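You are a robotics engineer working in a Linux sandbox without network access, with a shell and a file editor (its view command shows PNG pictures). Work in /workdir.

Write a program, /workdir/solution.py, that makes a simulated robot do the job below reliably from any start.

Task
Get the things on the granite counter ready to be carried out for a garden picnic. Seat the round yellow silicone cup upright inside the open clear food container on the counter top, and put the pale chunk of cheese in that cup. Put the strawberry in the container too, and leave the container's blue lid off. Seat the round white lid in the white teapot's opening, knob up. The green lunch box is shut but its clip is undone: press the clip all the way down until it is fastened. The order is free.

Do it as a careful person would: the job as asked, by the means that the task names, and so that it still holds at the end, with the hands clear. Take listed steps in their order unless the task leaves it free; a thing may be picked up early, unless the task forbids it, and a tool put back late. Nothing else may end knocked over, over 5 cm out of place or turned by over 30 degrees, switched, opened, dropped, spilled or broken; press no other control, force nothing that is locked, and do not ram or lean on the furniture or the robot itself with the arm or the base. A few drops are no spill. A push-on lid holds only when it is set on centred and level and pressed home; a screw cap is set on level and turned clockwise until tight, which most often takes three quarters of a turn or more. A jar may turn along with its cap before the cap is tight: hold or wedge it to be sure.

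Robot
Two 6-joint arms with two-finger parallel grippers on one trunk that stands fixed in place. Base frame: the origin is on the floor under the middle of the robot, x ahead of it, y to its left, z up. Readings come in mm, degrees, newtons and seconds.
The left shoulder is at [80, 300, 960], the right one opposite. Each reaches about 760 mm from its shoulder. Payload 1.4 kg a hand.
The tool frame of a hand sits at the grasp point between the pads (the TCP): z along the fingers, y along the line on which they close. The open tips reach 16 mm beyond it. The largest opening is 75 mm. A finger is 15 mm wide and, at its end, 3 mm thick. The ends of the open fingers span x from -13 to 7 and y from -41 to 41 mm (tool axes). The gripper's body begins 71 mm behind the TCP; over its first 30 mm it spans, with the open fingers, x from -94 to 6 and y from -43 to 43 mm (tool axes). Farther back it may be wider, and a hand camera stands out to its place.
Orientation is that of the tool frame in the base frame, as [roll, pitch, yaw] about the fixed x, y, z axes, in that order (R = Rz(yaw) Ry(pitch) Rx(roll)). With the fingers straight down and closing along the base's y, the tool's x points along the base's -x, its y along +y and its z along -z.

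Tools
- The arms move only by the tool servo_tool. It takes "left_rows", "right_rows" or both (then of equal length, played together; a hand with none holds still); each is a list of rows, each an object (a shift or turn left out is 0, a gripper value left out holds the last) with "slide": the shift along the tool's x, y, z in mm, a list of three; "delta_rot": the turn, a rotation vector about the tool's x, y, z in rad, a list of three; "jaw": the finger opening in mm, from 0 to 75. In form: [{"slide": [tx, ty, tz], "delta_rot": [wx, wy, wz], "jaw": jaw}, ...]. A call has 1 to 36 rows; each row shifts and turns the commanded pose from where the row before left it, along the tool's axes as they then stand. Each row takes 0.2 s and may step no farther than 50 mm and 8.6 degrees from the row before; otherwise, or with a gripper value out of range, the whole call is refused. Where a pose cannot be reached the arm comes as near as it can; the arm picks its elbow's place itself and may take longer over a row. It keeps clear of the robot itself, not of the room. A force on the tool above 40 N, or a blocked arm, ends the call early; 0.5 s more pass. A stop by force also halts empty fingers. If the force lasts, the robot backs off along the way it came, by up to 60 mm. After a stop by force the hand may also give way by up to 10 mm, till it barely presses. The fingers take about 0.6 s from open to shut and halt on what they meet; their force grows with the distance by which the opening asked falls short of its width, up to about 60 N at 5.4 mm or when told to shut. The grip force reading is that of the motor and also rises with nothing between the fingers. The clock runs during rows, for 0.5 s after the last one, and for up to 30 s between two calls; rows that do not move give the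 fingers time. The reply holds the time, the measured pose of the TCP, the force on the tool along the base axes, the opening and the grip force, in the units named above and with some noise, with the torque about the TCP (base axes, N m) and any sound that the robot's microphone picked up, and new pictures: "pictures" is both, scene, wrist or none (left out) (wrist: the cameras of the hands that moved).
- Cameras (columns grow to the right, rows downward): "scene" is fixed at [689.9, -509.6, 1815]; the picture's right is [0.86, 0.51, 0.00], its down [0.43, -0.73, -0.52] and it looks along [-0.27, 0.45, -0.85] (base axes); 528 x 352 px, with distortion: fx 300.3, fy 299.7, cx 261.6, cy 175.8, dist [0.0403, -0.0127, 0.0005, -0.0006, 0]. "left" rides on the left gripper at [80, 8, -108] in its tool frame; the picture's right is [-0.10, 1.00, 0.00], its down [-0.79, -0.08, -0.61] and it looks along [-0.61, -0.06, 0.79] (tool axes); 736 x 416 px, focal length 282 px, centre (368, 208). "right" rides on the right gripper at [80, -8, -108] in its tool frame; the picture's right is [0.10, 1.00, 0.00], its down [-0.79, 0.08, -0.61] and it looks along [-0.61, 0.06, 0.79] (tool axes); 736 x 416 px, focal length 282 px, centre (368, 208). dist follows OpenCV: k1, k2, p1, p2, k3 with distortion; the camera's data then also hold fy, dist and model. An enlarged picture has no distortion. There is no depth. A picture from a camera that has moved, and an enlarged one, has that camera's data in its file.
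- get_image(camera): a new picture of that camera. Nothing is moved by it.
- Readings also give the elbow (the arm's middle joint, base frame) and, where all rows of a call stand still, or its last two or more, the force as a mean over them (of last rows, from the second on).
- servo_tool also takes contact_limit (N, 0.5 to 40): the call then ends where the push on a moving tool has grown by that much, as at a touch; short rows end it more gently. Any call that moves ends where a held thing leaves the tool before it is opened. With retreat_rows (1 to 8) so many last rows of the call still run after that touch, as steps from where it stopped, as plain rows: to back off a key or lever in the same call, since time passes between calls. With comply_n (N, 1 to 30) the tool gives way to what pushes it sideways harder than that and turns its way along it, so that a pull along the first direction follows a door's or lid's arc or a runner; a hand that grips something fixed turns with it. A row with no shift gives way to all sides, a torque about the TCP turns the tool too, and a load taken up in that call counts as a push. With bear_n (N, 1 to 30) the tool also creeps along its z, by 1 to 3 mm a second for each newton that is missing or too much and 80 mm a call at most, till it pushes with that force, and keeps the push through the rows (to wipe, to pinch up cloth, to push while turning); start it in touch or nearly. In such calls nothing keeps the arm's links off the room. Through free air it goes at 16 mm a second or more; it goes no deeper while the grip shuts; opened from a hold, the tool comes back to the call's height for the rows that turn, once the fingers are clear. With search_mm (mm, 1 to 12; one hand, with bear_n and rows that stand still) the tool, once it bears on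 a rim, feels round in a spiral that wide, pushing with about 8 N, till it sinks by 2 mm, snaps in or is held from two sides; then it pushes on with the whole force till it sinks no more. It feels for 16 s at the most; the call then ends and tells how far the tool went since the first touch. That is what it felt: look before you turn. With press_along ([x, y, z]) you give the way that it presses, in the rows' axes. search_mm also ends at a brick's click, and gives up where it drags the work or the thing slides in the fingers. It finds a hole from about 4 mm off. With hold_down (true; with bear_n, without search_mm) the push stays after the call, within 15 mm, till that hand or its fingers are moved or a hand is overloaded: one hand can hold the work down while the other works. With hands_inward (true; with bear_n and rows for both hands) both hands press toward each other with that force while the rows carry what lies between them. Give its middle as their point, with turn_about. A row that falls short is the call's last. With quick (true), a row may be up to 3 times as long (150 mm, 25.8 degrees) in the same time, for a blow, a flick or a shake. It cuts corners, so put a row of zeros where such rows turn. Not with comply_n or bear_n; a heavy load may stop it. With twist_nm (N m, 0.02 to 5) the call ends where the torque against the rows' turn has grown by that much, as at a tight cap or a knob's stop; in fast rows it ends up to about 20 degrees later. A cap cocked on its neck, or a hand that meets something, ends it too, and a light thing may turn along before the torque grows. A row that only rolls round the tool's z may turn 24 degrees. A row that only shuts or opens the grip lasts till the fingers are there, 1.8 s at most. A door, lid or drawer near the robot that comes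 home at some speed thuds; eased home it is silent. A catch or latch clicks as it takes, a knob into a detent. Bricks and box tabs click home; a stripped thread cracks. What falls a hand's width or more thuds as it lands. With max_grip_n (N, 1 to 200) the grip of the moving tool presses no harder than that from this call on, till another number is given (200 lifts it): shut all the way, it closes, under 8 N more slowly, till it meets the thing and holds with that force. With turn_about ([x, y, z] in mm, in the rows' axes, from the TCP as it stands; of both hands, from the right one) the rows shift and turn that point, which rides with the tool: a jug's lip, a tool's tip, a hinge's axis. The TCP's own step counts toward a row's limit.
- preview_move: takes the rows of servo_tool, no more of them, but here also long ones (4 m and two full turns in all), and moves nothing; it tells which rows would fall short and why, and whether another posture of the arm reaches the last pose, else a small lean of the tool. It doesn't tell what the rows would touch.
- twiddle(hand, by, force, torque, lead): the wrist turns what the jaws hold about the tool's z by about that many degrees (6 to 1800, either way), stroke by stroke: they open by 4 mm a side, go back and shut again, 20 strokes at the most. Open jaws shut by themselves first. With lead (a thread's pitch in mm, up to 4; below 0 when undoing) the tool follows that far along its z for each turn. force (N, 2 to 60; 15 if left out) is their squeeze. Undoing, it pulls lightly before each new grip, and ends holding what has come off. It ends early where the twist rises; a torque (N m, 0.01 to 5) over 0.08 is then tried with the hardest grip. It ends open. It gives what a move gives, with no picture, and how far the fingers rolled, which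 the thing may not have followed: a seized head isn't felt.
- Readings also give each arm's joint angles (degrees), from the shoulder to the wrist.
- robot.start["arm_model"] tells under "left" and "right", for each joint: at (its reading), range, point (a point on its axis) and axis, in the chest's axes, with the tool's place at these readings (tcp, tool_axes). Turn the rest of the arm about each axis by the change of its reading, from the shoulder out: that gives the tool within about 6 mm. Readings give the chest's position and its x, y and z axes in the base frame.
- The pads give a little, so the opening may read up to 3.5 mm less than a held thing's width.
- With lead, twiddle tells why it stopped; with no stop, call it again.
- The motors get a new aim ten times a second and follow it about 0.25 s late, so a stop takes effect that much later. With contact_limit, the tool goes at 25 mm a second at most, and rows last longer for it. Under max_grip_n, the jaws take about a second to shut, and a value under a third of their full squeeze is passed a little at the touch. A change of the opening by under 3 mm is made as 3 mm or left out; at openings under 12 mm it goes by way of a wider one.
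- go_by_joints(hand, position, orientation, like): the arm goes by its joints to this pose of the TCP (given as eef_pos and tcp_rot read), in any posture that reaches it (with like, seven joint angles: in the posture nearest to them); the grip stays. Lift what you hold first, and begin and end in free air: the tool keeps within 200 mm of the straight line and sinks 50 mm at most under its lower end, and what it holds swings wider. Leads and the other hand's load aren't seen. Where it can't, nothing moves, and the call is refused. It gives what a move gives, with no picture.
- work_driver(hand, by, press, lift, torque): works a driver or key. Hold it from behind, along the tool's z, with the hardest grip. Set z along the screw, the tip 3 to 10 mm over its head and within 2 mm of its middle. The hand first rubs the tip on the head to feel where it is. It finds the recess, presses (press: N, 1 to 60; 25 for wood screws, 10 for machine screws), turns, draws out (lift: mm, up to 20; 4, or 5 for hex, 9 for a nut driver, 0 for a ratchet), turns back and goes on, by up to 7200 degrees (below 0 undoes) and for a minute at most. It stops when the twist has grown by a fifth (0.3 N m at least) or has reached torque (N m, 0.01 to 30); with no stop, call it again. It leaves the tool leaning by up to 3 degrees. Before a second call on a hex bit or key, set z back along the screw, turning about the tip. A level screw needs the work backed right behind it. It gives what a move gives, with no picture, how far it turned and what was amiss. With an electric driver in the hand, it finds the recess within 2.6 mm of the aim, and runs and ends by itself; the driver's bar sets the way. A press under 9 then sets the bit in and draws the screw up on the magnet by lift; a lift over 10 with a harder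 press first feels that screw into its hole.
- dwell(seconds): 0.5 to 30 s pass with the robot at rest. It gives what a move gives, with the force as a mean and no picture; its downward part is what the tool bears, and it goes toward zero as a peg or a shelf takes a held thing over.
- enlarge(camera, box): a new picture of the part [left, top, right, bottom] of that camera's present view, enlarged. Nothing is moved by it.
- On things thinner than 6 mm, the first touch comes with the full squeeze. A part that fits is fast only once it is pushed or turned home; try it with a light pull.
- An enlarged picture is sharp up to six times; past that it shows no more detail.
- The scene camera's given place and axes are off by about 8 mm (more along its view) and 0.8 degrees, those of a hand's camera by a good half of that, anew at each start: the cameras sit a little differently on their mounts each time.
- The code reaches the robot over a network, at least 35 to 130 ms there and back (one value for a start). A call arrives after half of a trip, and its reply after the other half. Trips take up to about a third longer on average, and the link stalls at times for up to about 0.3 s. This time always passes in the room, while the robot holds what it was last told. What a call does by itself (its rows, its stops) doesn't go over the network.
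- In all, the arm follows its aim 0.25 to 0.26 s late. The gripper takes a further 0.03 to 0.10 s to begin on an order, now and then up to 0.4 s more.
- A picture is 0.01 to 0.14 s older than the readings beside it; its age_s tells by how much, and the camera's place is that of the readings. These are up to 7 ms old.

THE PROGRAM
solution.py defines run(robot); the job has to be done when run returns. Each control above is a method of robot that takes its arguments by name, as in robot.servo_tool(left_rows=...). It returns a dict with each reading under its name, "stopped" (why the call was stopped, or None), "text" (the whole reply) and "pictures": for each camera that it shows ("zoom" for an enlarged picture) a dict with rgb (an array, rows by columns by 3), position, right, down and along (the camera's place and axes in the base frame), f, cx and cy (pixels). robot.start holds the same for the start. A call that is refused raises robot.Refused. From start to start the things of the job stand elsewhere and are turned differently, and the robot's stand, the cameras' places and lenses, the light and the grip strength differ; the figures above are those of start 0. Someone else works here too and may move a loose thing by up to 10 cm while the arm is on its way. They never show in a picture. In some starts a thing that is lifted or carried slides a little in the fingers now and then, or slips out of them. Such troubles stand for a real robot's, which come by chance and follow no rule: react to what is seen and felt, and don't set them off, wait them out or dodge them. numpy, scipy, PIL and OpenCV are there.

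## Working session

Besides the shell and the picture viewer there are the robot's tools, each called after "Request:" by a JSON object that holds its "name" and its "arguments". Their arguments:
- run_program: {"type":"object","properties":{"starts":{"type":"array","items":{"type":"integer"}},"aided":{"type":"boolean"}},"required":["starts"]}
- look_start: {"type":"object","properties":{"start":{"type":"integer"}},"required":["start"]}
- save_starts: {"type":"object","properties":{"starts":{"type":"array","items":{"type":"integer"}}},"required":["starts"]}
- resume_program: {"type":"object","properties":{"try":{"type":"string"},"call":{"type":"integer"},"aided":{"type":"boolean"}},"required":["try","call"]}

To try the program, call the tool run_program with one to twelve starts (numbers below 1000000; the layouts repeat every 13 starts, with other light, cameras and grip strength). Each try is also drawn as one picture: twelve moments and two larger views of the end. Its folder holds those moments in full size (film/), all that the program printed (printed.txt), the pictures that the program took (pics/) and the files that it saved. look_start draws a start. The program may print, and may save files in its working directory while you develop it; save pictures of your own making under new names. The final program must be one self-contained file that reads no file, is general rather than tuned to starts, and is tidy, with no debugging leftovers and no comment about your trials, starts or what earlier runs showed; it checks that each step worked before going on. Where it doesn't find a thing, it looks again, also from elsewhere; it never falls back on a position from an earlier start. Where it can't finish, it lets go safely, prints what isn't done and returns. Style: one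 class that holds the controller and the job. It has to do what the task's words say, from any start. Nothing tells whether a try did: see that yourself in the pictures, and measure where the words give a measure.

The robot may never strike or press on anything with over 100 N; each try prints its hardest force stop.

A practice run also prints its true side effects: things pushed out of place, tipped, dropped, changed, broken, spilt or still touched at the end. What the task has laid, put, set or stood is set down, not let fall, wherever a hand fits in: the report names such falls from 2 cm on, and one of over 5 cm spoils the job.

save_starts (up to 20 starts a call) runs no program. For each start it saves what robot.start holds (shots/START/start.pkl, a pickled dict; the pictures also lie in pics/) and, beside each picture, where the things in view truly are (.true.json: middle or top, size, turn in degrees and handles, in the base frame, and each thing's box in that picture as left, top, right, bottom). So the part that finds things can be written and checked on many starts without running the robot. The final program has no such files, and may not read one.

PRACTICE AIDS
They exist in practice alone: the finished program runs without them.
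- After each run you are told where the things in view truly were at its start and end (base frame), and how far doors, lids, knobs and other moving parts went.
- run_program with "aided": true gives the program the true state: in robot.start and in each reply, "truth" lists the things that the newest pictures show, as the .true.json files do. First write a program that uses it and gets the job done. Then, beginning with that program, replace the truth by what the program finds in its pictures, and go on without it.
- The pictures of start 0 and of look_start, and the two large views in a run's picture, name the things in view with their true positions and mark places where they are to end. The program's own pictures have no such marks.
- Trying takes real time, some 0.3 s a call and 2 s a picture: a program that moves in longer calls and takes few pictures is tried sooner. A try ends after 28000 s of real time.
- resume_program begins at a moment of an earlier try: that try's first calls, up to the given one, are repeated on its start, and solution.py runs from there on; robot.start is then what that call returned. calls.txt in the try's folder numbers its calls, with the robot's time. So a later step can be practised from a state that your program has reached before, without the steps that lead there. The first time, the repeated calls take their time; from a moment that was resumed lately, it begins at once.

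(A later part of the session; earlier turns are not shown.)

```bash
cd /workdir && grep -n "def press" -A60 dev/core.py | head -200
```

```text
1619:    def press(self, hand, point, direction, force):
1620-        """Push with a force at a point of the tool for a moment, by asking the soft joints to go beyond it and back."""
1621-        q = self.posture(hand)
1622-        p, R = links(hand, q + np.vstack([np.zeros(6), np.eye(6) * .1]))[4:]
1623-        spots = p + R @ point
1624-        strain = np.degrees((spots[1:] - spots[0]) @ direction / np.radians(100) / STIFFNESS)
1625-        rise = np.r_[np.linspace(0, 23, 7), 23, 12 + force / 1.8, force]
1626-        forces = np.r_[rise, rise[::-1]]
1627-        with suppress(Trouble):
1628-            self.play(hand, self.rows(*links(hand, q + np.outer(forces, strain))[4:]), quick=True)
1629-
1630-    # ----------------------------------------------------------------- the job
1631-
1632-    def insist(self, things, step, goes):
1633-        """Try a step till it works; gives what was wrong the last time if it never does."""
1634-        for _ in range(goes):
1635-            try:
1636-                return step()
1637-            except Exception as trouble:
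1638-                reason = str(trouble) or repr(trouble)
1639-                import traceback; isinstance(trouble, Trouble) or traceback.print_exc(file=__import__('sys').stdout)  #dev
1640-            print('TROUBLE', reason)  #dev
1641-            self.recover()
1642-            self.doubted.update(things)
1643-        return reason
1644-
1645-    def do_job(self):
1646-        why = self.insist((), self.survey, 2)
1647-        if why:
1648-            print(f'Nothing is done: {why}.')
1649-            return
1650-        self.mark('surveyed'); print({k: a[[0, 1, 5]] for k, a in self.at.items()})
1651-        undone = {}
1652-        for name in ('lid', *CONTENTS):
1653-            host = HANDLING[name].host
1654-            undone[f'the {name} is not in the {host}'] = self.insist((name, host), lambda: self.bring(name), 6)
1655-            self.mark(name)
1656-        undone['the container is not back in its place'] = self.insist(('container',), self.return_container, 3)
1657-        self.clicks = 0
1658-        undone['the clip is not fastened'] = self.insist(('box',), self.fasten_clip, 4)
1659-        for hand in SIDE:
1660-            undone[f'the {hand} hand is not clear'] = self.insist((), lambda: self.park(hand), 2)
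1661-        for what, why in undone.items():
1662-            if why:
1663-                print(f'Not done: {what} ({why}).')
1664-
1665-
1666-def run(robot):
1667-    Picnic(robot).do_job()
```

```bash
cd /workdir && grep -n "    def \|^def \|^class " dev/core.py
```

```text
40:def turn(axis, degrees):
52:def spin(degrees):
57:def unspin(R):
61:def flip(R):
65:def aimed(heading, tilt, roll=0):
70:def tilt_of(R):
74:def norm(v):
78:def links(hand, q):
91:def joints(hand, p, R):
109:def bent_pose(hand, q, errors):
122:def shape(cue, profile, core=(0, 0), wall=0, top=(), extras=(), radius=0, heights=()):
144:def distance_to(thing, local):
155:def standing(x, y, yaw=0.0, height=0.0):
160:def axes_of(at):
164:def pose_of(p, A):
172:def placed(points, at):
177:def mapped(H, points):
182:def project(view, points):
187:def plane_to_picture(view, height=0.0, nudge=None):
193:def sample(image, pixels):
198:def blur(image, sigma):
202:def ramp(values, low, high):
229:def pinches(depth, *sites):
250:def handling(pinch, squeeze, wide, narrow, shifts='', host=None, rest=0, spots=None, lean=0, over=0):
277:class Trouble(Exception):
281:class Picnic:
284:    def __init__(self, robot):
305:    def reading(self, hand):
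310:    def posture(self, hand):
313:    def gap(self, hand):
316:    def pose(self, hand):
320:    def order_for(self, hand, p, R):
330:    def play(self, hand, rows, **options):
345:    def rows(places, axes, jaw=None):
353:    def follow(self, hand, places, axes, jaw=None):
358:    def line(self, hand, p, R=None, step=20):
368:    def reach(self, hand, p, R, within):
377:    def mend(self, hand, p, within, give=np.inf):
394:    def lift(self, hand, way):
402:    def shift(self, hand, way, count):
411:    def between(hand, q0, q1, step=32):
417:    def swing(self, hand, q, step=32, jaw=None):
421:    def jaws(self, hand, opening, **options):
425:    def mirrored(hand, q):
431:    def slack(self, hand, p, R):
438:    def hand_balls(self, hand):
452:    def room(self, points, skip=()):
464:    def clearance(self, hand, p, R, gap, gripped=()):
474:    def risk(self, hand, p, R, gap, out, gripped):
491:    def stances(self, hand, name, pinch, poses, play):
499:    def own_risk(self, name, poses):
505:    def raised(self, hand, p, R, height, back=0.0, lean=45):
516:    def nodded(self, hand, p, R, height):
522:    def hover(self, hand, p, R, height):
529:    def sighted(self, hand):
533:    def way_to(self, hand, q, gap):
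556:    def travel(self, hand, q, jaw=None):
563:    def park(self, hand):
567:    def go(self, hand, p, R, jaw=None):
572:    def vantage(self, target, distance, steep, used=()):
597:    def snap(self, hand):
600:    def calibrate(self, hand, shots):
606:        def pixels(points, shift, twist=(0, 0, 0)):
646:    def view_of(self, hand, picture):
665:    def flatten(view, image, grid, size, height=0.0):
678:    def speckle(self, view):
687:    def match(first, second, search, most=150):
709:    def knit(self, views):
743:    def arm_misfit(self, hand, errors, fixes, scale=1.0):
753:    def weighed(view, roughness):
758:    def map_counter(self, views):
787:    def add_to_map(self, pattern, weight):
792:    def register(self, view):
794:        def misfit(nudge, spots):
816:    def look(self, hand):
835:    def add_cues(self, view):
863:    def light_on_granite(view, tint):
869:        def terms(places):
881:    def evidence(self, views, name, heights):
890:    def likely_places(self, views, name, near=None, within=130):
907:    def contour(view, points, most):
920:    def scan(self, views, name, place):
942:    def hidden(self, view, name, spots):
949:    def outline(self, view, name, points, search):
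974:    def fit(self, views, name, shape, count, searches):
986:            def misfit(y):
995:    def refine(self, views, name, at, searches=(8, 4), rise=0, tilt=0):
1003:    def find(self, views, name, near=None):
1018:    def leaning_cup(self, views, at):
1024:    def silhouette(view, name, at):
1032:    def filled(self, view, name, at):
1037:    def beside(self, view, name, at):
1042:    def teapot_yaw(self, views, at):
1054:    def survey(self):
1079:    def within(self, name, host):
1088:    def without(self, name):
1095:    def outermost(self, name):
1098:    def note(self, name, at, views=()):
1112:    def views_of(self, target, distance, steep):
1122:    def locate(self, name):
1143:    def make_sure(self, *names):
1150:    def turnings(self, name, at, step=10):
1155:    def goals(self, name, count):
1173:    def crowding(self, berries):
1183:    def free_spots(self, name, yaws=(-180, 180), count=150):
1189:    def leeway(self, name):
1193:    def plan(self, name, goals, cost, sliding=False):
1209:    def relay(self, name, goals, cost):
1223:    def confirm(self, hand, name, at, trust):
1237:    def grip(self, name, plan):
1243:        def grasp():
1268:    def shut(self, hand, squeeze, width):
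1283:    def grip_force(self, hand):
1286:    def feels_held(self):
1292:    def held_at(self):
1296:    def take(self, name, plan):
1307:    def check_hold(self, view):
1322:        def hold(change):
1326:        def hull(change):
1343:    def put(self, goals, cost, host=None, checked=False):
1358:        def stance(height):
1362:        def back_off():
1389:    def ease_in(self, hand, level):
1404:    def release(self, height):
1414:    def slide_container(self, goals, cost):
1427:    def recover(self):
1448:    def arrived(self, name):
1483:    def lid_seated(self):
1502:    def draw_container_near(self):
1506:        def span(poses):
1514:    def return_container(self):
1520:        def astray():
1531:    def bring(self, name):
1568:    def clip_way(self, R):
1577:    def clip_stance(self):
1591:    def fasten_clip(self):
1619:    def press(self, hand, point, direction, force):
1632:    def insist(self, things, step, goes):
1645:    def do_job(self):
1666:def run(robot):
```

```bash
cd /workdir && sed -n 1,600p dev/core.py
```

```text
"""Gets the picnic things on the granite counter ready, by sight and touch."""
from contextlib import contextmanager, suppress
from types import SimpleNamespace

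import cv2
import numpy as np
from scipy import ndimage, optimize
from scipy.spatial.transform import Rotation

TOP = 914.0                                    # height of the counter top, mm
FLOOR = 4.0                                    # and of the container's floor over it
UP = np.array([0.0, 0.0, 1.0])
SIDE = {'left': 1, 'right': -1}
OTHER = {'left': 'right', 'right': 'left'}

# The arm. Joints, in degrees: swing, shoulder, elbow, wrist pitch, lean, roll.
SHOULDER = {'left': np.array([60.0, 300, 960]), 'right': np.array([60.0, -300, 960])}
HUB, UPPER_ARM, FOREARM, WRIST, ELBOW_SET = 20.0, 264.0, 252.3, 73.8, 13.8
TOOL = np.array([44.1, 0, 166.7])
STIFFNESS = np.array([80, 80, 80, 10, 10, 10])  # of the joints, N m a radian
PLAY = np.array([.13, .04, 0, 0, .05, .03])     # of the joints' gears, degrees either way
PARK = (20, 5, 70, 86, 0, 0)
SURVEY = ((-5, 12, 62, 86, 0, 0), (-30, 15, 52, 86, 0, 0), (-15, 25, 25, 75, 0, 90),
          (-10, 25, 25, 75, 0, -90), (-25, 32, 42, 80, 0, 0))
# Spread of an arm's errors: joints, base shift, base turn, tool shift, tool turn, sag.
ARM_SPREAD = np.array([1, 1, 1.5, 3, 2, 3, 10, 5, 5, .5, .7, .6, .7, .9, 2.5, .3, .4, 1.3, .7, .7, .7, .4])

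# A finger in the tool frame: its thickness along z, and its back edge.
FINGER_Z = np.array([-62, -46, -40, -30, -20, -10, 0, 8, 16.0])
FINGER_THICK = np.array([23.5, 22.6, 20.1, 15.8, 11.5, 7.3, 5.5, 4, 2.5])
BACK_X = np.array([-94, -70, -40, -30, -20, -10, -4.0])
BACK_Z = np.array([-71, -55, -23, -10.9, 1.6, 10.4, 14.9])

# Maps of the counter top: cell to base frame, and size.
FINE, FINE_SIZE = np.array([[1.5, 0, 270], [0, 1.5, -650], [0, 0, 1]]), (480, 868)
COARSE, COARSE_SIZE = np.array([[4.0, 0, 270], [0, 4, -650], [0, 0, 1]]), (180, 326)
CELLS = np.dstack(np.meshgrid(*map(np.arange, COARSE_SIZE))) * COARSE[0, 0] + COARSE[:2, 2]


def turn(axis, degrees):
    """Rotation matrices about one coordinate axis."""
    a = np.radians(np.asarray(degrees, float))
    R = np.zeros(a.shape + (3, 3))
    i, j = (axis + 1) % 3, (axis + 2) % 3
    R[..., axis, axis] = 1
    R[..., i, i] = R[..., j, j] = np.cos(a)
    R[..., j, i] = np.sin(a)
    R[..., i, j] = -np.sin(a)
    return R


def spin(degrees):
    """Rotation matrices from rotation vectors."""
    return Rotation.from_rotvec(np.array(degrees, float), degrees=True).as_matrix()


def unspin(R):
    return Rotation.from_matrix(R).as_rotvec(degrees=True)


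def flip(R):
    return np.swapaxes(R, -1, -2)


def aimed(heading, tilt, roll=0):
    """The tool with its fingers tilted from straight down toward a heading."""
    return turn(2, heading) @ turn(1, 180 - np.asarray(tilt, float)) @ turn(2, roll)


def tilt_of(R):
    return np.degrees(np.arccos(np.clip(-R[..., 2, 2], -1, 1)))


def norm(v):
    return np.linalg.norm(v, axis=-1)


def links(hand, q):
    """Shoulder, elbow, wrist, hand root, and the tool's place and axes."""
    q = np.asarray(q, float)
    swing = turn(2, q[..., 0])
    shoulder = SHOULDER[hand] + swing[..., 0] * HUB
    elbow = shoulder + (swing @ turn(1, q[..., 1]))[..., 2] * UPPER_ARM
    wrist = elbow + (swing @ turn(1, q[..., 1] + q[..., 2] - ELBOW_SET))[..., 2] * FOREARM
    pitched = swing @ turn(1, q[..., 1:4].sum(-1))
    root = wrist + pitched[..., 2] * WRIST
    R = pitched @ turn(0, q[..., 4]) @ turn(2, q[..., 5])
    return shoulder, elbow, wrist, root, root + R @ TOOL, R


def joints(hand, p, R):
    """The joint angles for a tool pose, and the mm of reach to spare."""
    root = p - R @ TOOL - SHOULDER[hand]
    swing = np.degrees(np.arctan2(root[..., 1], root[..., 0]))
    M = flip(turn(2, swing)) @ R
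    lean = -np.degrees(np.arcsin(np.clip(M[..., 1, 2], -1, 1)))
    roll = np.degrees(np.arctan2(M[..., 1, 0], M[..., 1, 1]))
    pitch = (np.arctan2(M[..., 0, 2], M[..., 2, 2]) + 1) % (2 * np.pi) - 1
    out = norm(root[..., :2]) - HUB - WRIST * np.sin(pitch)
    up = root[..., 2] - WRIST * np.cos(pitch)
    span = np.hypot(out, up)
    bend = np.arccos(np.clip((span ** 2 - UPPER_ARM ** 2 - FOREARM ** 2) / (2 * UPPER_ARM * FOREARM), -1, 1))
    shoulder = np.degrees(np.arctan2(out, up) - np.arctan2(FOREARM * np.sin(bend), UPPER_ARM + FOREARM * np.cos(bend)))
    elbow = np.degrees(bend) + ELBOW_SET
    q = np.stack([swing, shoulder, elbow, np.degrees(pitch) - shoulder - elbow, lean, roll], -1)
    return q, UPPER_ARM + FOREARM - span


def bent_pose(hand, q, errors):
    """Where the tool truly is at these joint readings, given the arm's errors."""
    shoulder, elbow, wrist, root, _, R = links(hand, q)
    swing, weight = turn(2, q[..., 0]), root + R @ [30, 0, 70]
    sag = np.zeros(q.shape)
    for i, (joint, axis, arm) in enumerate(((shoulder, 0, 400), (elbow, 0, 300), (wrist, 0, 120), (root, 1, 40))):
        sag[..., i + 1] = errors[18 + i] * ((weight - joint) * swing[..., axis]).sum(-1) / arm
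    p, R = links(hand, q + errors[:6] + sag)[4:]
    base = spin(errors[9:12])
    p = (p + R @ errors[12:15] - SHOULDER[hand]) @ base.T + SHOULDER[hand] + errors[6:9]
    return p, base @ R @ spin(errors[15:18])


def shape(cue, profile, core=(0, 0), wall=0, top=(), extras=(), radius=0, heights=()):
    """A thing whose outside lies `profile` (offset, height) off a rectangle of half sides `core`.

    It holds its hull's points, a table of distances to it and balls (x, y, z, r) for what sticks out.
    `radius` and `heights` tell where its bulk is, `cue` which colour cue shows its outline.
    """
    profile = np.array(profile, float)
    a = np.linspace(0, np.pi / 2, 7 if core[0] else 13)
    hull = np.unique(np.vstack([np.c_[i * (core[0] + r * np.cos(a)), j * (core[1] + r * np.sin(a)), np.full(len(a), z)]
                                for r, z in profile for i in (1, -1) for j in (1, -1)]).round(3), axis=0)
    inside = np.maximum(profile[::-1] - [wall, 0], [0, wall]) if wall else np.reshape(top, (-1, 2))
    section = np.vstack([[-200, -200], [profile[0, 0], -200], profile, inside])
    section = np.vstack([section, [-200, section[-1, 1]]])
    solid = cv2.fillPoly(np.zeros((640, 640), np.uint8), [((section + 100) * 2).round().astype(np.int32)], 1)
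    distance = (ndimage.distance_transform_edt(1 - solid) - ndimage.distance_transform_edt(solid)) / 2
    extras = np.reshape(extras, (-1, 4))
    extent = np.r_[norm(hull), norm(extras[:, :3]) + extras[:, 3]].max()
    return SimpleNamespace(cue=cue, hull=hull, rough=hull[::len(hull) // 40 + 1], core=np.array(core),
                           distance=distance, extras=extras, extent=extent, radius=radius, heights=heights,
                           yaws=range(0, 180, 10) if core[0] else (0,))


def distance_to(thing, local):
    """The distance of points, given in a thing's own frame, from that thing."""
    d = abs(local[..., :2]) - thing.core
    offset = norm(np.maximum(d, 0)) + np.minimum(d.max(-1), 0)
    cell = ((np.stack([local[..., 2], offset]) + 100) * 2 + .5).clip(0, 639).astype(int)
    distance = thing.distance[cell[0], cell[1]]
    for ball in thing.extras:
        distance = np.minimum(distance, norm(local - ball[:3]) - ball[3])
    return distance


def standing(x, y, yaw=0.0, height=0.0):
    """The pose of a thing that stands level: the middle of its foot, its tilts about x and y, and its yaw."""
    return np.array([x, y, TOP + height, 0, 0, yaw])


def axes_of(at):
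    return spin(at[..., 3:] * [1, 1, 0]) @ turn(2, at[..., 5])


def pose_of(p, A):
    """The pose of a thing at this place with these axes."""
    axis = np.cross(UP, A[:, 2])
    tilt = axis / (norm(axis) + 1e-9) * np.degrees(np.arctan2(norm(axis), A[2, 2]))
    rest = spin(-tilt) @ A
    return np.r_[p, tilt[:2], np.degrees(np.arctan2(rest[1, 0], rest[0, 0]))]


def placed(points, at):
    """A thing's points when it is at this pose, or at each of these."""
    return points @ flip(axes_of(at)) + at[..., None, :3]


def mapped(H, points):
    w = points @ H[:, :2].T + H[:, 2]
    return w[..., :2] / w[..., 2:]


def project(view, points):
    d = (points - view.p) @ view.C
    return d[..., :2] / np.maximum(d[..., 2:], 1) * view.K[0, 0] + view.K[:2, 2]


def plane_to_picture(view, height=0.0, nudge=None):
    """Homography from a level plane over the counter to the picture."""
    p, C = (view.p, view.C) if nudge is None else (view.p + nudge[:3], spin(nudge[3:]) @ view.C)
    return view.K @ C.T @ np.array([[1, 0, -p[0]], [0, 1, -p[1]], [0, 0, TOP + height - p[2]]])


def sample(image, pixels):
    u = pixels.astype(np.float32)
    return cv2.remap(image, u[..., 0], u[..., 1], cv2.INTER_LINEAR)


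def blur(image, sigma):
    return cv2.GaussianBlur(image.astype(np.float32), (0, 0), sigma)


def ramp(values, low, high):
    return np.clip((values - low) / (high - low), 0, 1).astype(np.float32)


THINGS = {
    'box': shape('green', [(10, 0), (14.5, 6.3), (14.5, 69.3), (12.7, 73.3)], core=(90.3, 54.4),
                 radius=85, heights=(25, 60),
                 extras=[*((x, y, 62, 14) for x in (-14, 0, 14) for y in (76, 92)),
                         *((x, 72, 48, 10) for x in (40, 60, 80))]),
    'cup': shape('yellow', [(21.4, 0), (33.8, 30.5)], wall=2, radius=26, heights=(12, 22)),
    'berry': shape('red', [(14 * np.sin(a), 11.7 - 11.7 * np.cos(a)) for a in np.linspace(.2, 2.94, 8)],
                   extras=[(0, 0, 18, 11)], radius=11, heights=(12,)),
    'cheese': shape('pale', [(1, 0), (2, 2), (2, 24), (1, 26)], core=(17, 14), radius=17, heights=(13,)),
    'teapot': shape('cool', [(45.4, 0), (52.9, 10), (60.7, 25), (67.9, 40), (71, 55), (70.2, 70), (66.3, 85),
                             (63.3, 95), (58.9, 104), (50, 111), (41.8, 117.8)], radius=55, heights=(25, 55, 85),
                    extras=[(x, 0, z, r) for x, z, r in (
                        (88, 98, 9), (98, 95, 9), (106, 89, 9), (113, 80, 9), (116, 70, 9), (114, 60, 9),
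                        (108, 50, 9), (91, 35, 9), (-90, 52, 17), (-99, 62, 14), (-104, 75, 12), (-108, 87, 11),
                        (-116, 101, 9), (-124, 115, 8))]),
    'lid': shape('cool', [(37, 0), (43.8, 8.5), (42.8, 10.5), (30, 18), (12, 24)], radius=36, heights=(13,),
                 top=[(6, 26), (6, 30), (10, 33), (10, 37), (6, 40)]),
    'container': shape('cool', [(22, 0), (29, 50), (29, 57.5)], core=(34.5, 22.3), wall=3, radius=45, heights=(12, 45)),
}
CONTENTS = ('berry', 'cup', 'cheese')
CLIP_PIVOT = (-71.6, 0, 54)                    # from the middle of the box's foot: away from its front, left, up


def pinches(depth, *sites):
    """Tool poses in a thing's frame that close on sites (spot, normal, width), the tips so deep under the spot."""
    z = np.linspace(16, -60, 153)
    outline = np.r_[np.c_[0 * z + 6.5, 0 * z, z], np.c_[np.interp(z, BACK_Z, BACK_X), 0 * z, z],
                    np.linspace([6.5, 0, 16], [-4, 0, 16], 22)]
    found = []
    for spot, normal, width in sites:
        normal = normal / norm(normal)
        down = normal * normal[2] - UP
        down /= norm(down)
        for angle in range(0, 86, 5):
            along, _, deep = turn(1, -angle) @ outline.T
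            section = along[abs(deep - deep.max() + depth) < .5]
            middle = [min((section.min() + section.max()) / 2, section.min() + 10), 0, deep.max() - depth]
            for y in (normal, -normal):
                R = np.c_[np.cross(y, down), y, down]
                found.append((spot - R @ middle, R @ turn(1, -angle), -down, width))
    p, R, out, width = map(np.array, zip(*found))
    return SimpleNamespace(p=p, R=R, out=out, width=width)


def handling(pinch, squeeze, wide, narrow, shifts='', host=None, rest=0, spots=None, lean=0, over=0):
    """How a thing is moved: its pinches, their force, the jaws' play before and after them, and how it shifts in them.

    It belongs in `host`, `rest` mm over its foot. It is carried `over` mm above that foot, and may be let go
    within the bounds `spots` of the host's frame, leaning by up to `lean` degrees.
    """
    return SimpleNamespace(**locals())


HANDLING = {
    'lid': handling(pinches(7, ([0, 0, 35], [0, 1, 0], 20)),
                    squeeze=30, wide=24, narrow=14, shifts='slide swivel sidle sway rock twist',
                    host='teapot', rest=109, spots=((0, 0), (0, 0), (110.5, 110.5)), over=135),
    'berry': handling(pinches(7, ([0, 0, 13], [0, 1, 0], 28)),
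                      squeeze=0, wide=24, narrow=4, shifts='slide',
                      host='container', rest=FLOOR, spots=((-40, 40), (-28, 28), (6, 18)), lean=10, over=76),
    'cup': handling(pinches(11, ([32.8, 0, 30.5], [.93, 0, -.37], 3)),
                    squeeze=8, wide=22, narrow=20, shifts='slide swivel squash',
                    host='container', rest=FLOOR, spots=((-23, 23), (-11, 11), (10.5, 19)), lean=5, over=78),
    'cheese': handling(pinches(9, ([0, 0, 17], [0, 1, 0], 32), ([0, 0, 17], [1, 0, 0], 38)),
                       squeeze=2.5, wide=24, narrow=5, shifts='slide swivel',
                       host='cup', rest=18, spots=((-2, 2), (-2, 2), (19, 27)), lean=10, over=73),
    'container': handling(pinches(18, *[([x, 50 * s, 57.5], [0, s, -.1], 3) for x in (-22, 0, 22) for s in (1, -1)],
                                  *[([62 * s, 0, 57.5], [s, 0, -.1], 3) for s in (1, -1)]),
                          squeeze=20, wide=22, narrow=12)}


class Trouble(Exception):
    """Something is not as the plan needs it."""


class Picnic:
    """The controller of both arms and the job."""

    def __init__(self, robot):
        self.robot = robot
        self.reply = robot.start
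        self.errors = {hand: np.zeros(len(ARM_SPREAD)) for hand in SIDE}
        self.lag = {hand: np.zeros(6) for hand in SIDE}
        self.fixes = {hand: [] for hand in SIDE}
        self.mount = {}
        self.white = {}
        self.texture = np.zeros(FINE_SIZE[::-1], np.float32)
        self.cover = np.zeros(FINE_SIZE[::-1], np.float32)
        self.edge = None
        self.at = {}
        self.doubted = set()
        self.held = None
        self.home = None
        self.clicks = 0
        self.firmness = 27
        self.chance = np.random.default_rng(0)

    # ---------------------------------------------------------------- moving

    def reading(self, hand):
        """The tool's pose as the motors tell it."""
        roll, pitch, yaw = self.reply[hand + '_tcp_rot']
        return np.array(self.reply[hand + '_eef_pos'], float), turn(2, yaw) @ turn(1, pitch) @ turn(0, roll)

    def posture(self, hand):
        return joints(hand, *self.reading(hand))[0]

    def gap(self, hand):
        return self.reply[hand + '_finger_gap']

    def pose(self, hand):
        """The tool's true pose."""
        return bent_pose(hand, self.posture(hand) - self.lag[hand], self.errors[hand])

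    def order_for(self, hand, p, R):
        """The pose to ask for so that the tool truly gets to (p, R)."""
        ask_p, ask_R = p, R
        for _ in range(3):
            q = joints(hand, ask_p, ask_R)[0]
            plain_p, plain_R = links(hand, q)[4:]
            true_p, true_R = bent_pose(hand, q, self.errors[hand])
            ask_p, ask_R = p + plain_p - true_p, R @ flip(true_R) @ plain_R
        return ask_p, ask_R

    def play(self, hand, rows, **options):
        """Send rows; tells whether they ran to their end."""
        for i in range(0, len(rows), 36):
            q = self.posture(hand)
            self.reply = self.robot.servo_tool(**{hand + '_rows': rows[i:i + 36]}, **options)
            self.lag[hand] = np.clip(self.lag[hand] + self.posture(hand) - q, -PLAY, PLAY)
            self.clicks += any(line.startswith('heard') and 'click' in line for line in self.reply['text'].splitlines())
            stop = self.reply['stopped']
            if stop and ('left the tool' not in stop or self.held and not self.feels_held()):
                raise Trouble(stop)
            if stop or 'out of reach' in self.reply['text']:
                return False
        return True

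    @staticmethod
    def rows(places, axes, jaw=None):
        """The steps from each of these poses to the next."""
        rows = [{'slide': (R0.T @ (p - p0)).tolist(), 'delta_rot': np.radians(unspin(R0.T @ R)).tolist()}
                for p0, R0, p, R in zip(places, axes, places[1:], axes[1:])]
        if jaw is not None:
            rows[0]['jaw'] = float(jaw)
        return rows

    def follow(self, hand, places, axes, jaw=None):
        """Take the tool from where it is read through these poses, and let it come to rest."""
        p, R = self.reading(hand)
        return self.play(hand, self.rows([p, *places], [R, *axes], jaw) + [{}] * min(len(places) // 3, 4))

    def line(self, hand, p, R=None, step=20):
        """Move straight to a true pose."""
        for _ in range(3):
            p0, R0 = self.pose(hand)
            w = np.zeros(3) if R is None else unspin(R0.T @ R)
            count = int(max(norm(p - p0) / step, norm(w) / 5)) + 1
            t = np.arange(1, count + 1)[:, None] / count
            if self.follow(hand, *self.order_for(hand, p0 + (p - p0) * t, R0 @ spin(w * t))):
                break

    def reach(self, hand, p, R, within):
        """Move by the joints to a true pose, and mend what their friction leaves of the way."""
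        for _ in range(2):
            here, axes = self.pose(hand)
            if norm(here - p) > 8 or norm(unspin(axes.T @ R)) > 2:
                self.swing(hand, self.slack(hand, p, R)[0], 18)
        if self.mend(hand, p, within) > within + 8:
            raise Trouble('the hand did not get to its place')

    def mend(self, hand, p, within, give=np.inf):
        """Bring the tool to a true place with the wrist at rest; gives how far off it stays.

        Where it stays `give` mm behind on its way down, something bears it, and the push is taken back.
        """
        behind = []
        for i in range(12):
            way = p - self.pose(hand)[0]
            if norm(way * [1, 1, .6]) < within * (1 + i / 12):
                break
            if sum(behind[1:]) > give:
                self.shift(hand, sum(behind) * UP, 2)
                break
            self.shift(hand, way, 3)
            behind.append(self.pose(hand)[0][2] - p[2])
        return norm(p - self.pose(hand)[0])

    def lift(self, hand, way):
        """Raise the tool by the swing and the shoulder alone, so that it does not stray as the other joints reverse."""
        p = self.pose(hand)[0] + way
        for _ in range(3):
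            way = p - self.pose(hand)[0]
            if way[2] > 6:
                self.shift(hand, way, 2)

    def shift(self, hand, way, count):
        """Ask so many of the first joints for a short move of the tool."""
        q = self.posture(hand)
        p = bent_pose(hand, q + .1 * np.eye(count + 1, 6, -1), self.errors[hand])[0]
        J = (p[1:] - p[0]) / .1
        q[:count] += np.linalg.solve(J @ J.T + .3 * np.eye(count), J @ way)
        self.swing(hand, q, 6 if way[2] < 0 else 12)

    @staticmethod
    def between(hand, q0, q1, step=32):
        """Postures from q0 to q1 in steps that one row can make."""
        p, R = links(hand, np.linspace(q0, q1, 21))[4:]
        count = 20 * max(norm(np.diff(p, axis=0)).max(), norm(unspin(flip(R[:-1]) @ R[1:])).max() * 4.6) / step
        return np.linspace(q0, q1, int(count) + 2)[1:]

    def swing(self, hand, q, step=32, jaw=None):
        """Move by the joints to a posture."""
        return self.follow(hand, *links(hand, self.between(hand, self.posture(hand), q, step))[4:], jaw)

    def jaws(self, hand, opening, **options):
        return self.play(hand, [{'jaw': float(opening)}, {}, {}, {}], **options)

    @staticmethod
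    def mirrored(hand, q):
        s = SIDE[hand]
        return np.array(q, float) * [s, 1, 1, 1, s, s]

    # -------------------------------------------------------------- planning

    def slack(self, hand, p, R):
        """The postures for true poses, and how far (mm or degrees) they are from the arm's limits."""
        q, spare = joints(hand, *self.order_for(hand, p, R))
        limits = np.stack([spare - 6, 88 - abs(q[..., 3]), 85 - abs(q[..., 4]), 116 - abs(q[..., 5]),
                           160 - q[..., 2], q[..., 1] + 40])
        return q, limits.min(0)

    def hand_balls(self, hand):
        """In the tool frame: points that outline the shut fingers, and balls (x, y, z, r) that fill the hand."""
        z = np.r_[16:-40:-4, -40:-63:-7]
        thick, back = np.interp(z, FINGER_Z, FINGER_THICK), np.interp(z, BACK_Z, BACK_X)
        edges = (6.5 + 0 * z, 0 * z), (6.5 + 0 * z, thick), (back, 0 * z), (back, thick / 2 + 1.5)
        fingers = np.vstack([np.c_[x, side * (y + .01), z] for side in (1, -1) for x, y in edges])
        origin, C = self.mount[hand]
        camera = (origin + [80, 8 * SIDE[hand], -108]) / 2 - 15 * C[:, 2]
        body = [(x, y, z, 14) for x in (-6, -30, -55, -80) for y in (-31, 0, 31) for z in (-72, -92)]
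        body += [(-44, 0, z, 36) for z in (-125, -150, -175)]
        body += [(*camera + C @ [x, y, z], 3) for x in (-12, 12) for y in (-12, 12) for z in (-12, 0, 12)]
        body += [(*(camera * t + np.array([0, 0, -115]) * (1 - t)), 8) for t in (0, .2, .4, .6)]
        return fingers, np.array(body)

    def room(self, points, skip=()):
        """The distance of points from the counter, the cabinet over it and the things."""
        ahead, over = self.edge - points[..., 0], points[..., 2] - TOP
        room = np.hypot(np.maximum(ahead, 0), np.maximum(over, 0)) + np.minimum(np.maximum(ahead, over), 0)
        room = np.minimum(room + 30 * ('counter' in skip), np.maximum(ahead + 280, 430 - over))
        for name, at in self.at.items():
            if name not in skip:
                offset = points - at[:3]
                near = np.einsum('...i,...i', offset, offset) < (THINGS[name].extent + 60) ** 2
                room[near] = np.minimum(room[near], distance_to(THINGS[name], offset[near] @ axes_of(at)))
        return room

    def clearance(self, hand, p, R, gap, gripped=()):
        """How far the fingers, and how far the rest of the arm, keep off everything at true poses."""
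        fingers, body = self.hand_balls(hand)
        _, elbow, wrist = links(hand, joints(hand, p, R)[0])[:3]
        arm = wrist[..., None, :] + (elbow - wrist)[..., None, :] * np.linspace(0, .8, 6)[:, None]
        spread = np.sign(fingers[:, 1:2]) * (R[..., 1] * np.reshape(gap, (-1, 1)) / 2).reshape(p.shape)[..., None, :]
        near = self.room(fingers @ flip(R) + p[..., None, :] + spread, gripped).min(-1)
        far = (self.room(body[:, :3] @ flip(R) + p[..., None, :]) - body[:, 3]).min(-1)
        return near, np.minimum(far, self.room(arm).min(-1) - 42)

    def risk(self, hand, p, R, gap, out, gripped):
        """How tight it is for the hand to grip one thing alone at these poses, and to leave them along `out`."""
        q, slack = self.slack(hand, p, R)
        risk = np.where(slack > 0, 6 * np.exp(-slack.clip(0) / 6) + (q[:, 4] / 60) ** 2 + (q[:, 5] / 120) ** 2, np.inf)
        risk += (tilt_of(R) / 70 - .3) ** 2
        skip, across = (gripped, 'counter'), np.linspace(-.5, .5, 9)[:, None]
        for height in (0, 25):
            feasible = np.flatnonzero(risk < 100)
            for first in range(0, len(feasible), 1000):
                i = feasible[first:first + 1000]
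                place = p[i] + height * out[i]
                fingers, body = self.clearance(hand, place, R[i], gap[i], skip)
                pads = (place + 8 * R[i, :, 2])[:, None] + across * (gap[i, None] * R[i, :, 1])[:, None]
                caught = self.room(pads, skip).min(1) < 1
                risk[i] += (8 * np.exp(-fingers / 2.5) + 8 * np.exp(-body / 6) + 30 * caught) / (1 + height / 10)
        return risk

    def stances(self, hand, name, pinch, poses, play):
        """The tool's poses for each pinch of a thing at each of these poses, and their risks."""
        A = axes_of(poses)
        p, R, out = placed(pinch.p, poses), A[:, None] @ pinch.R, pinch.out @ flip(A)
        gap = np.tile(pinch.width + play, len(A))
        risk = self.risk(hand, p.reshape(-1, 3), R.reshape(-1, 3, 3), gap, out.reshape(-1, 3), name)
        return SimpleNamespace(p=p, R=R, out=out, risk=risk.reshape(len(A), -1))

    def own_risk(self, name, poses):
        """How near a thing comes to the others on its way down to these poses."""
        points = placed(THINGS[name].rough, poses)
        room = np.minimum(*(self.room(points + height * UP, (name, 'counter')).min(1) for height in (8, 18)))
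        return 6 * np.exp(-room / 2.5)

    def raised(self, hand, p, R, height, back=0.0, lean=45):
        """A pose so much higher and back along the fingers, tilted (up to `lean`) or drawn in as the reach needs."""
        p = p + height * UP - back * R[:, 2]
        outward = np.r_[(p - SHOULDER[hand])[:2], 0]
        outward /= norm(outward)
        extra, inward = (g.ravel() for g in np.meshgrid(np.arange(0, lean + 1, 1.5), np.arange(0, 181, 10)))
        places, axes = p - inward[:, None] * outward, spin(extra[:, None] * np.cross(outward, UP)) @ R
        slack = self.slack(hand, places, axes)[1]
        best = np.argmin(extra + inward + 100 * np.maximum(5 - slack, 0))
        return places[best], axes[best]

    def nodded(self, hand, p, R, height):
        """The pose so much higher from which the shoulder alone brings the tool down to the given one."""
        q = self.slack(hand, p, R)[0]
        q[1] -= np.degrees(height / (norm((p - SHOULDER[hand])[:2]) - HUB))
        return bent_pose(hand, q, self.errors[hand])

    def hover(self, hand, p, R, height):
        """A pose over and before the given one from which the camera sees both the work and the granite."""
        axis = np.cross(UP, R[:, 2])
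        axis /= norm(axis) + 1e-9
        back = np.clip(2.5 * (tilt_of(R) - 30), 0, 50) * np.cross(axis, UP)
        return self.raised(hand, p - back, spin(max(tilt_of(R) - 42, 0) * axis) @ R, height, lean=3)

    def sighted(self, hand):
        """Whether the hand points down enough for its camera to see the counter."""
        return tilt_of(self.pose(hand)[1]) < 62

    def way_to(self, hand, q, gap):
        """The postures along the first of some ways to q that keeps well clear of everything."""
        q0 = self.posture(hand)
        ends = [bent_pose(hand, end, self.errors[hand]) for end in (q0, q)]
        ways = [[q]]
        for height in (30, 60, 110, 170):
            first, last = (self.slack(hand, *self.raised(hand, *end, height, height / 4))[0] for end in ends)
            ways += [[first, q], [last, q], [first, last, q]]
        ways.append([first, *(np.r_[end[0], -5, 70, 80, 0, end[5] / 2] for end in (first, last)), last, q])
        tried = []
        for way in ways:
            path = np.vstack([self.between(hand, a, b) for a, b in zip([q0] + way, way)])
            p, R = bent_pose(hand, np.vstack([q0, path]), self.errors[hand])
            room = np.minimum(*self.clearance(hand, p, R, gap))
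            if self.held and self.held.hand == hand:
                load = THINGS[self.held.name].rough @ self.held.axes.T + self.held.place
                room = np.minimum(room, self.room(load @ flip(R) + p[:, None]).min(1))
            wanted = np.minimum(25, np.minimum(room[0] + norm(p - p[0]) / 5, room[-1] + norm(p - p[-1]) / 5) - 3)
            tried.append(((wanted - room).max(), path))
            if tried[-1][0] <= 0:
                break
        return min(tried, key=lambda way: way[0])[1]

    def travel(self, hand, q, jaw=None):
        """Go to a posture round all that is in the way."""
        for _ in range(2):
            if self.follow(hand, *links(hand, self.way_to(hand, q, max(self.gap(hand), jaw or 0)))[4:], jaw=jaw):
                return
        raise Trouble('the arm did not get to its place')

    def park(self, hand):
        if abs(self.posture(hand) - self.mirrored(hand, PARK)).max() > 12:
            self.travel(hand, self.mirrored(hand, PARK))

    def go(self, hand, p, R, jaw=None):
        """Travel to a true pose, with the other arm out of the way."""
        self.park(OTHER[hand])
        self.travel(hand, self.slack(hand, p, R)[0], jaw)

    def vantage(self, target, distance, steep, used=()):
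        """A hand, a free pose from which its camera sees a spot, and its heading there, unlike those used."""
        fan = np.arange(-105, 106, 15)
        heading, dip, away, roll = (g.ravel() for g in np.meshgrid(
            fan, steep + np.arange(-20, 11, 5), distance * np.array([.8, 1, 1.25]), fan))
        gaze = aimed(heading, 90 - dip, roll)
        R = gaze @ turn(1, 20)
        cost = ((dip - steep) / 10) ** 2 + (5 * np.log(away / distance)) ** 2 + 10 * (dip < 5)
        for other in used:
            cost += 8 * np.exp(-((heading - other) / 40) ** 2)
        choices = []
        for hand in SIDE:
            p = target - away[:, None] * gaze[:, :, 2] - R @ self.mount[hand][0]
            q, slack = self.slack(hand, p, R)
            own = cost + (norm(q - self.posture(hand)) / 130) ** 2 + 4 * np.exp(-slack.clip(-50) / 5)
            own += 1e3 * (p[:, 0] < 250)
            best = np.argsort(own)[:200]
            room = np.minimum(*self.clearance(hand, p[best], R[best], self.gap(hand)))
            own[best] += np.maximum(25 - room, 0) + 30 * bool(self.held and self.held.hand == hand)
            i = best[own[best].argmin()]
            choices.append((own[i], hand, p[i], R[i], heading[i]))
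        return min(choices, key=lambda choice: choice[0])[1:]

    # ------------------------------------------------- knowing where the hands are

    def snap(self, hand):
        return self.robot.get_image(camera=hand)['pictures'][hand]

    def calibrate(self, hand, shots):
```

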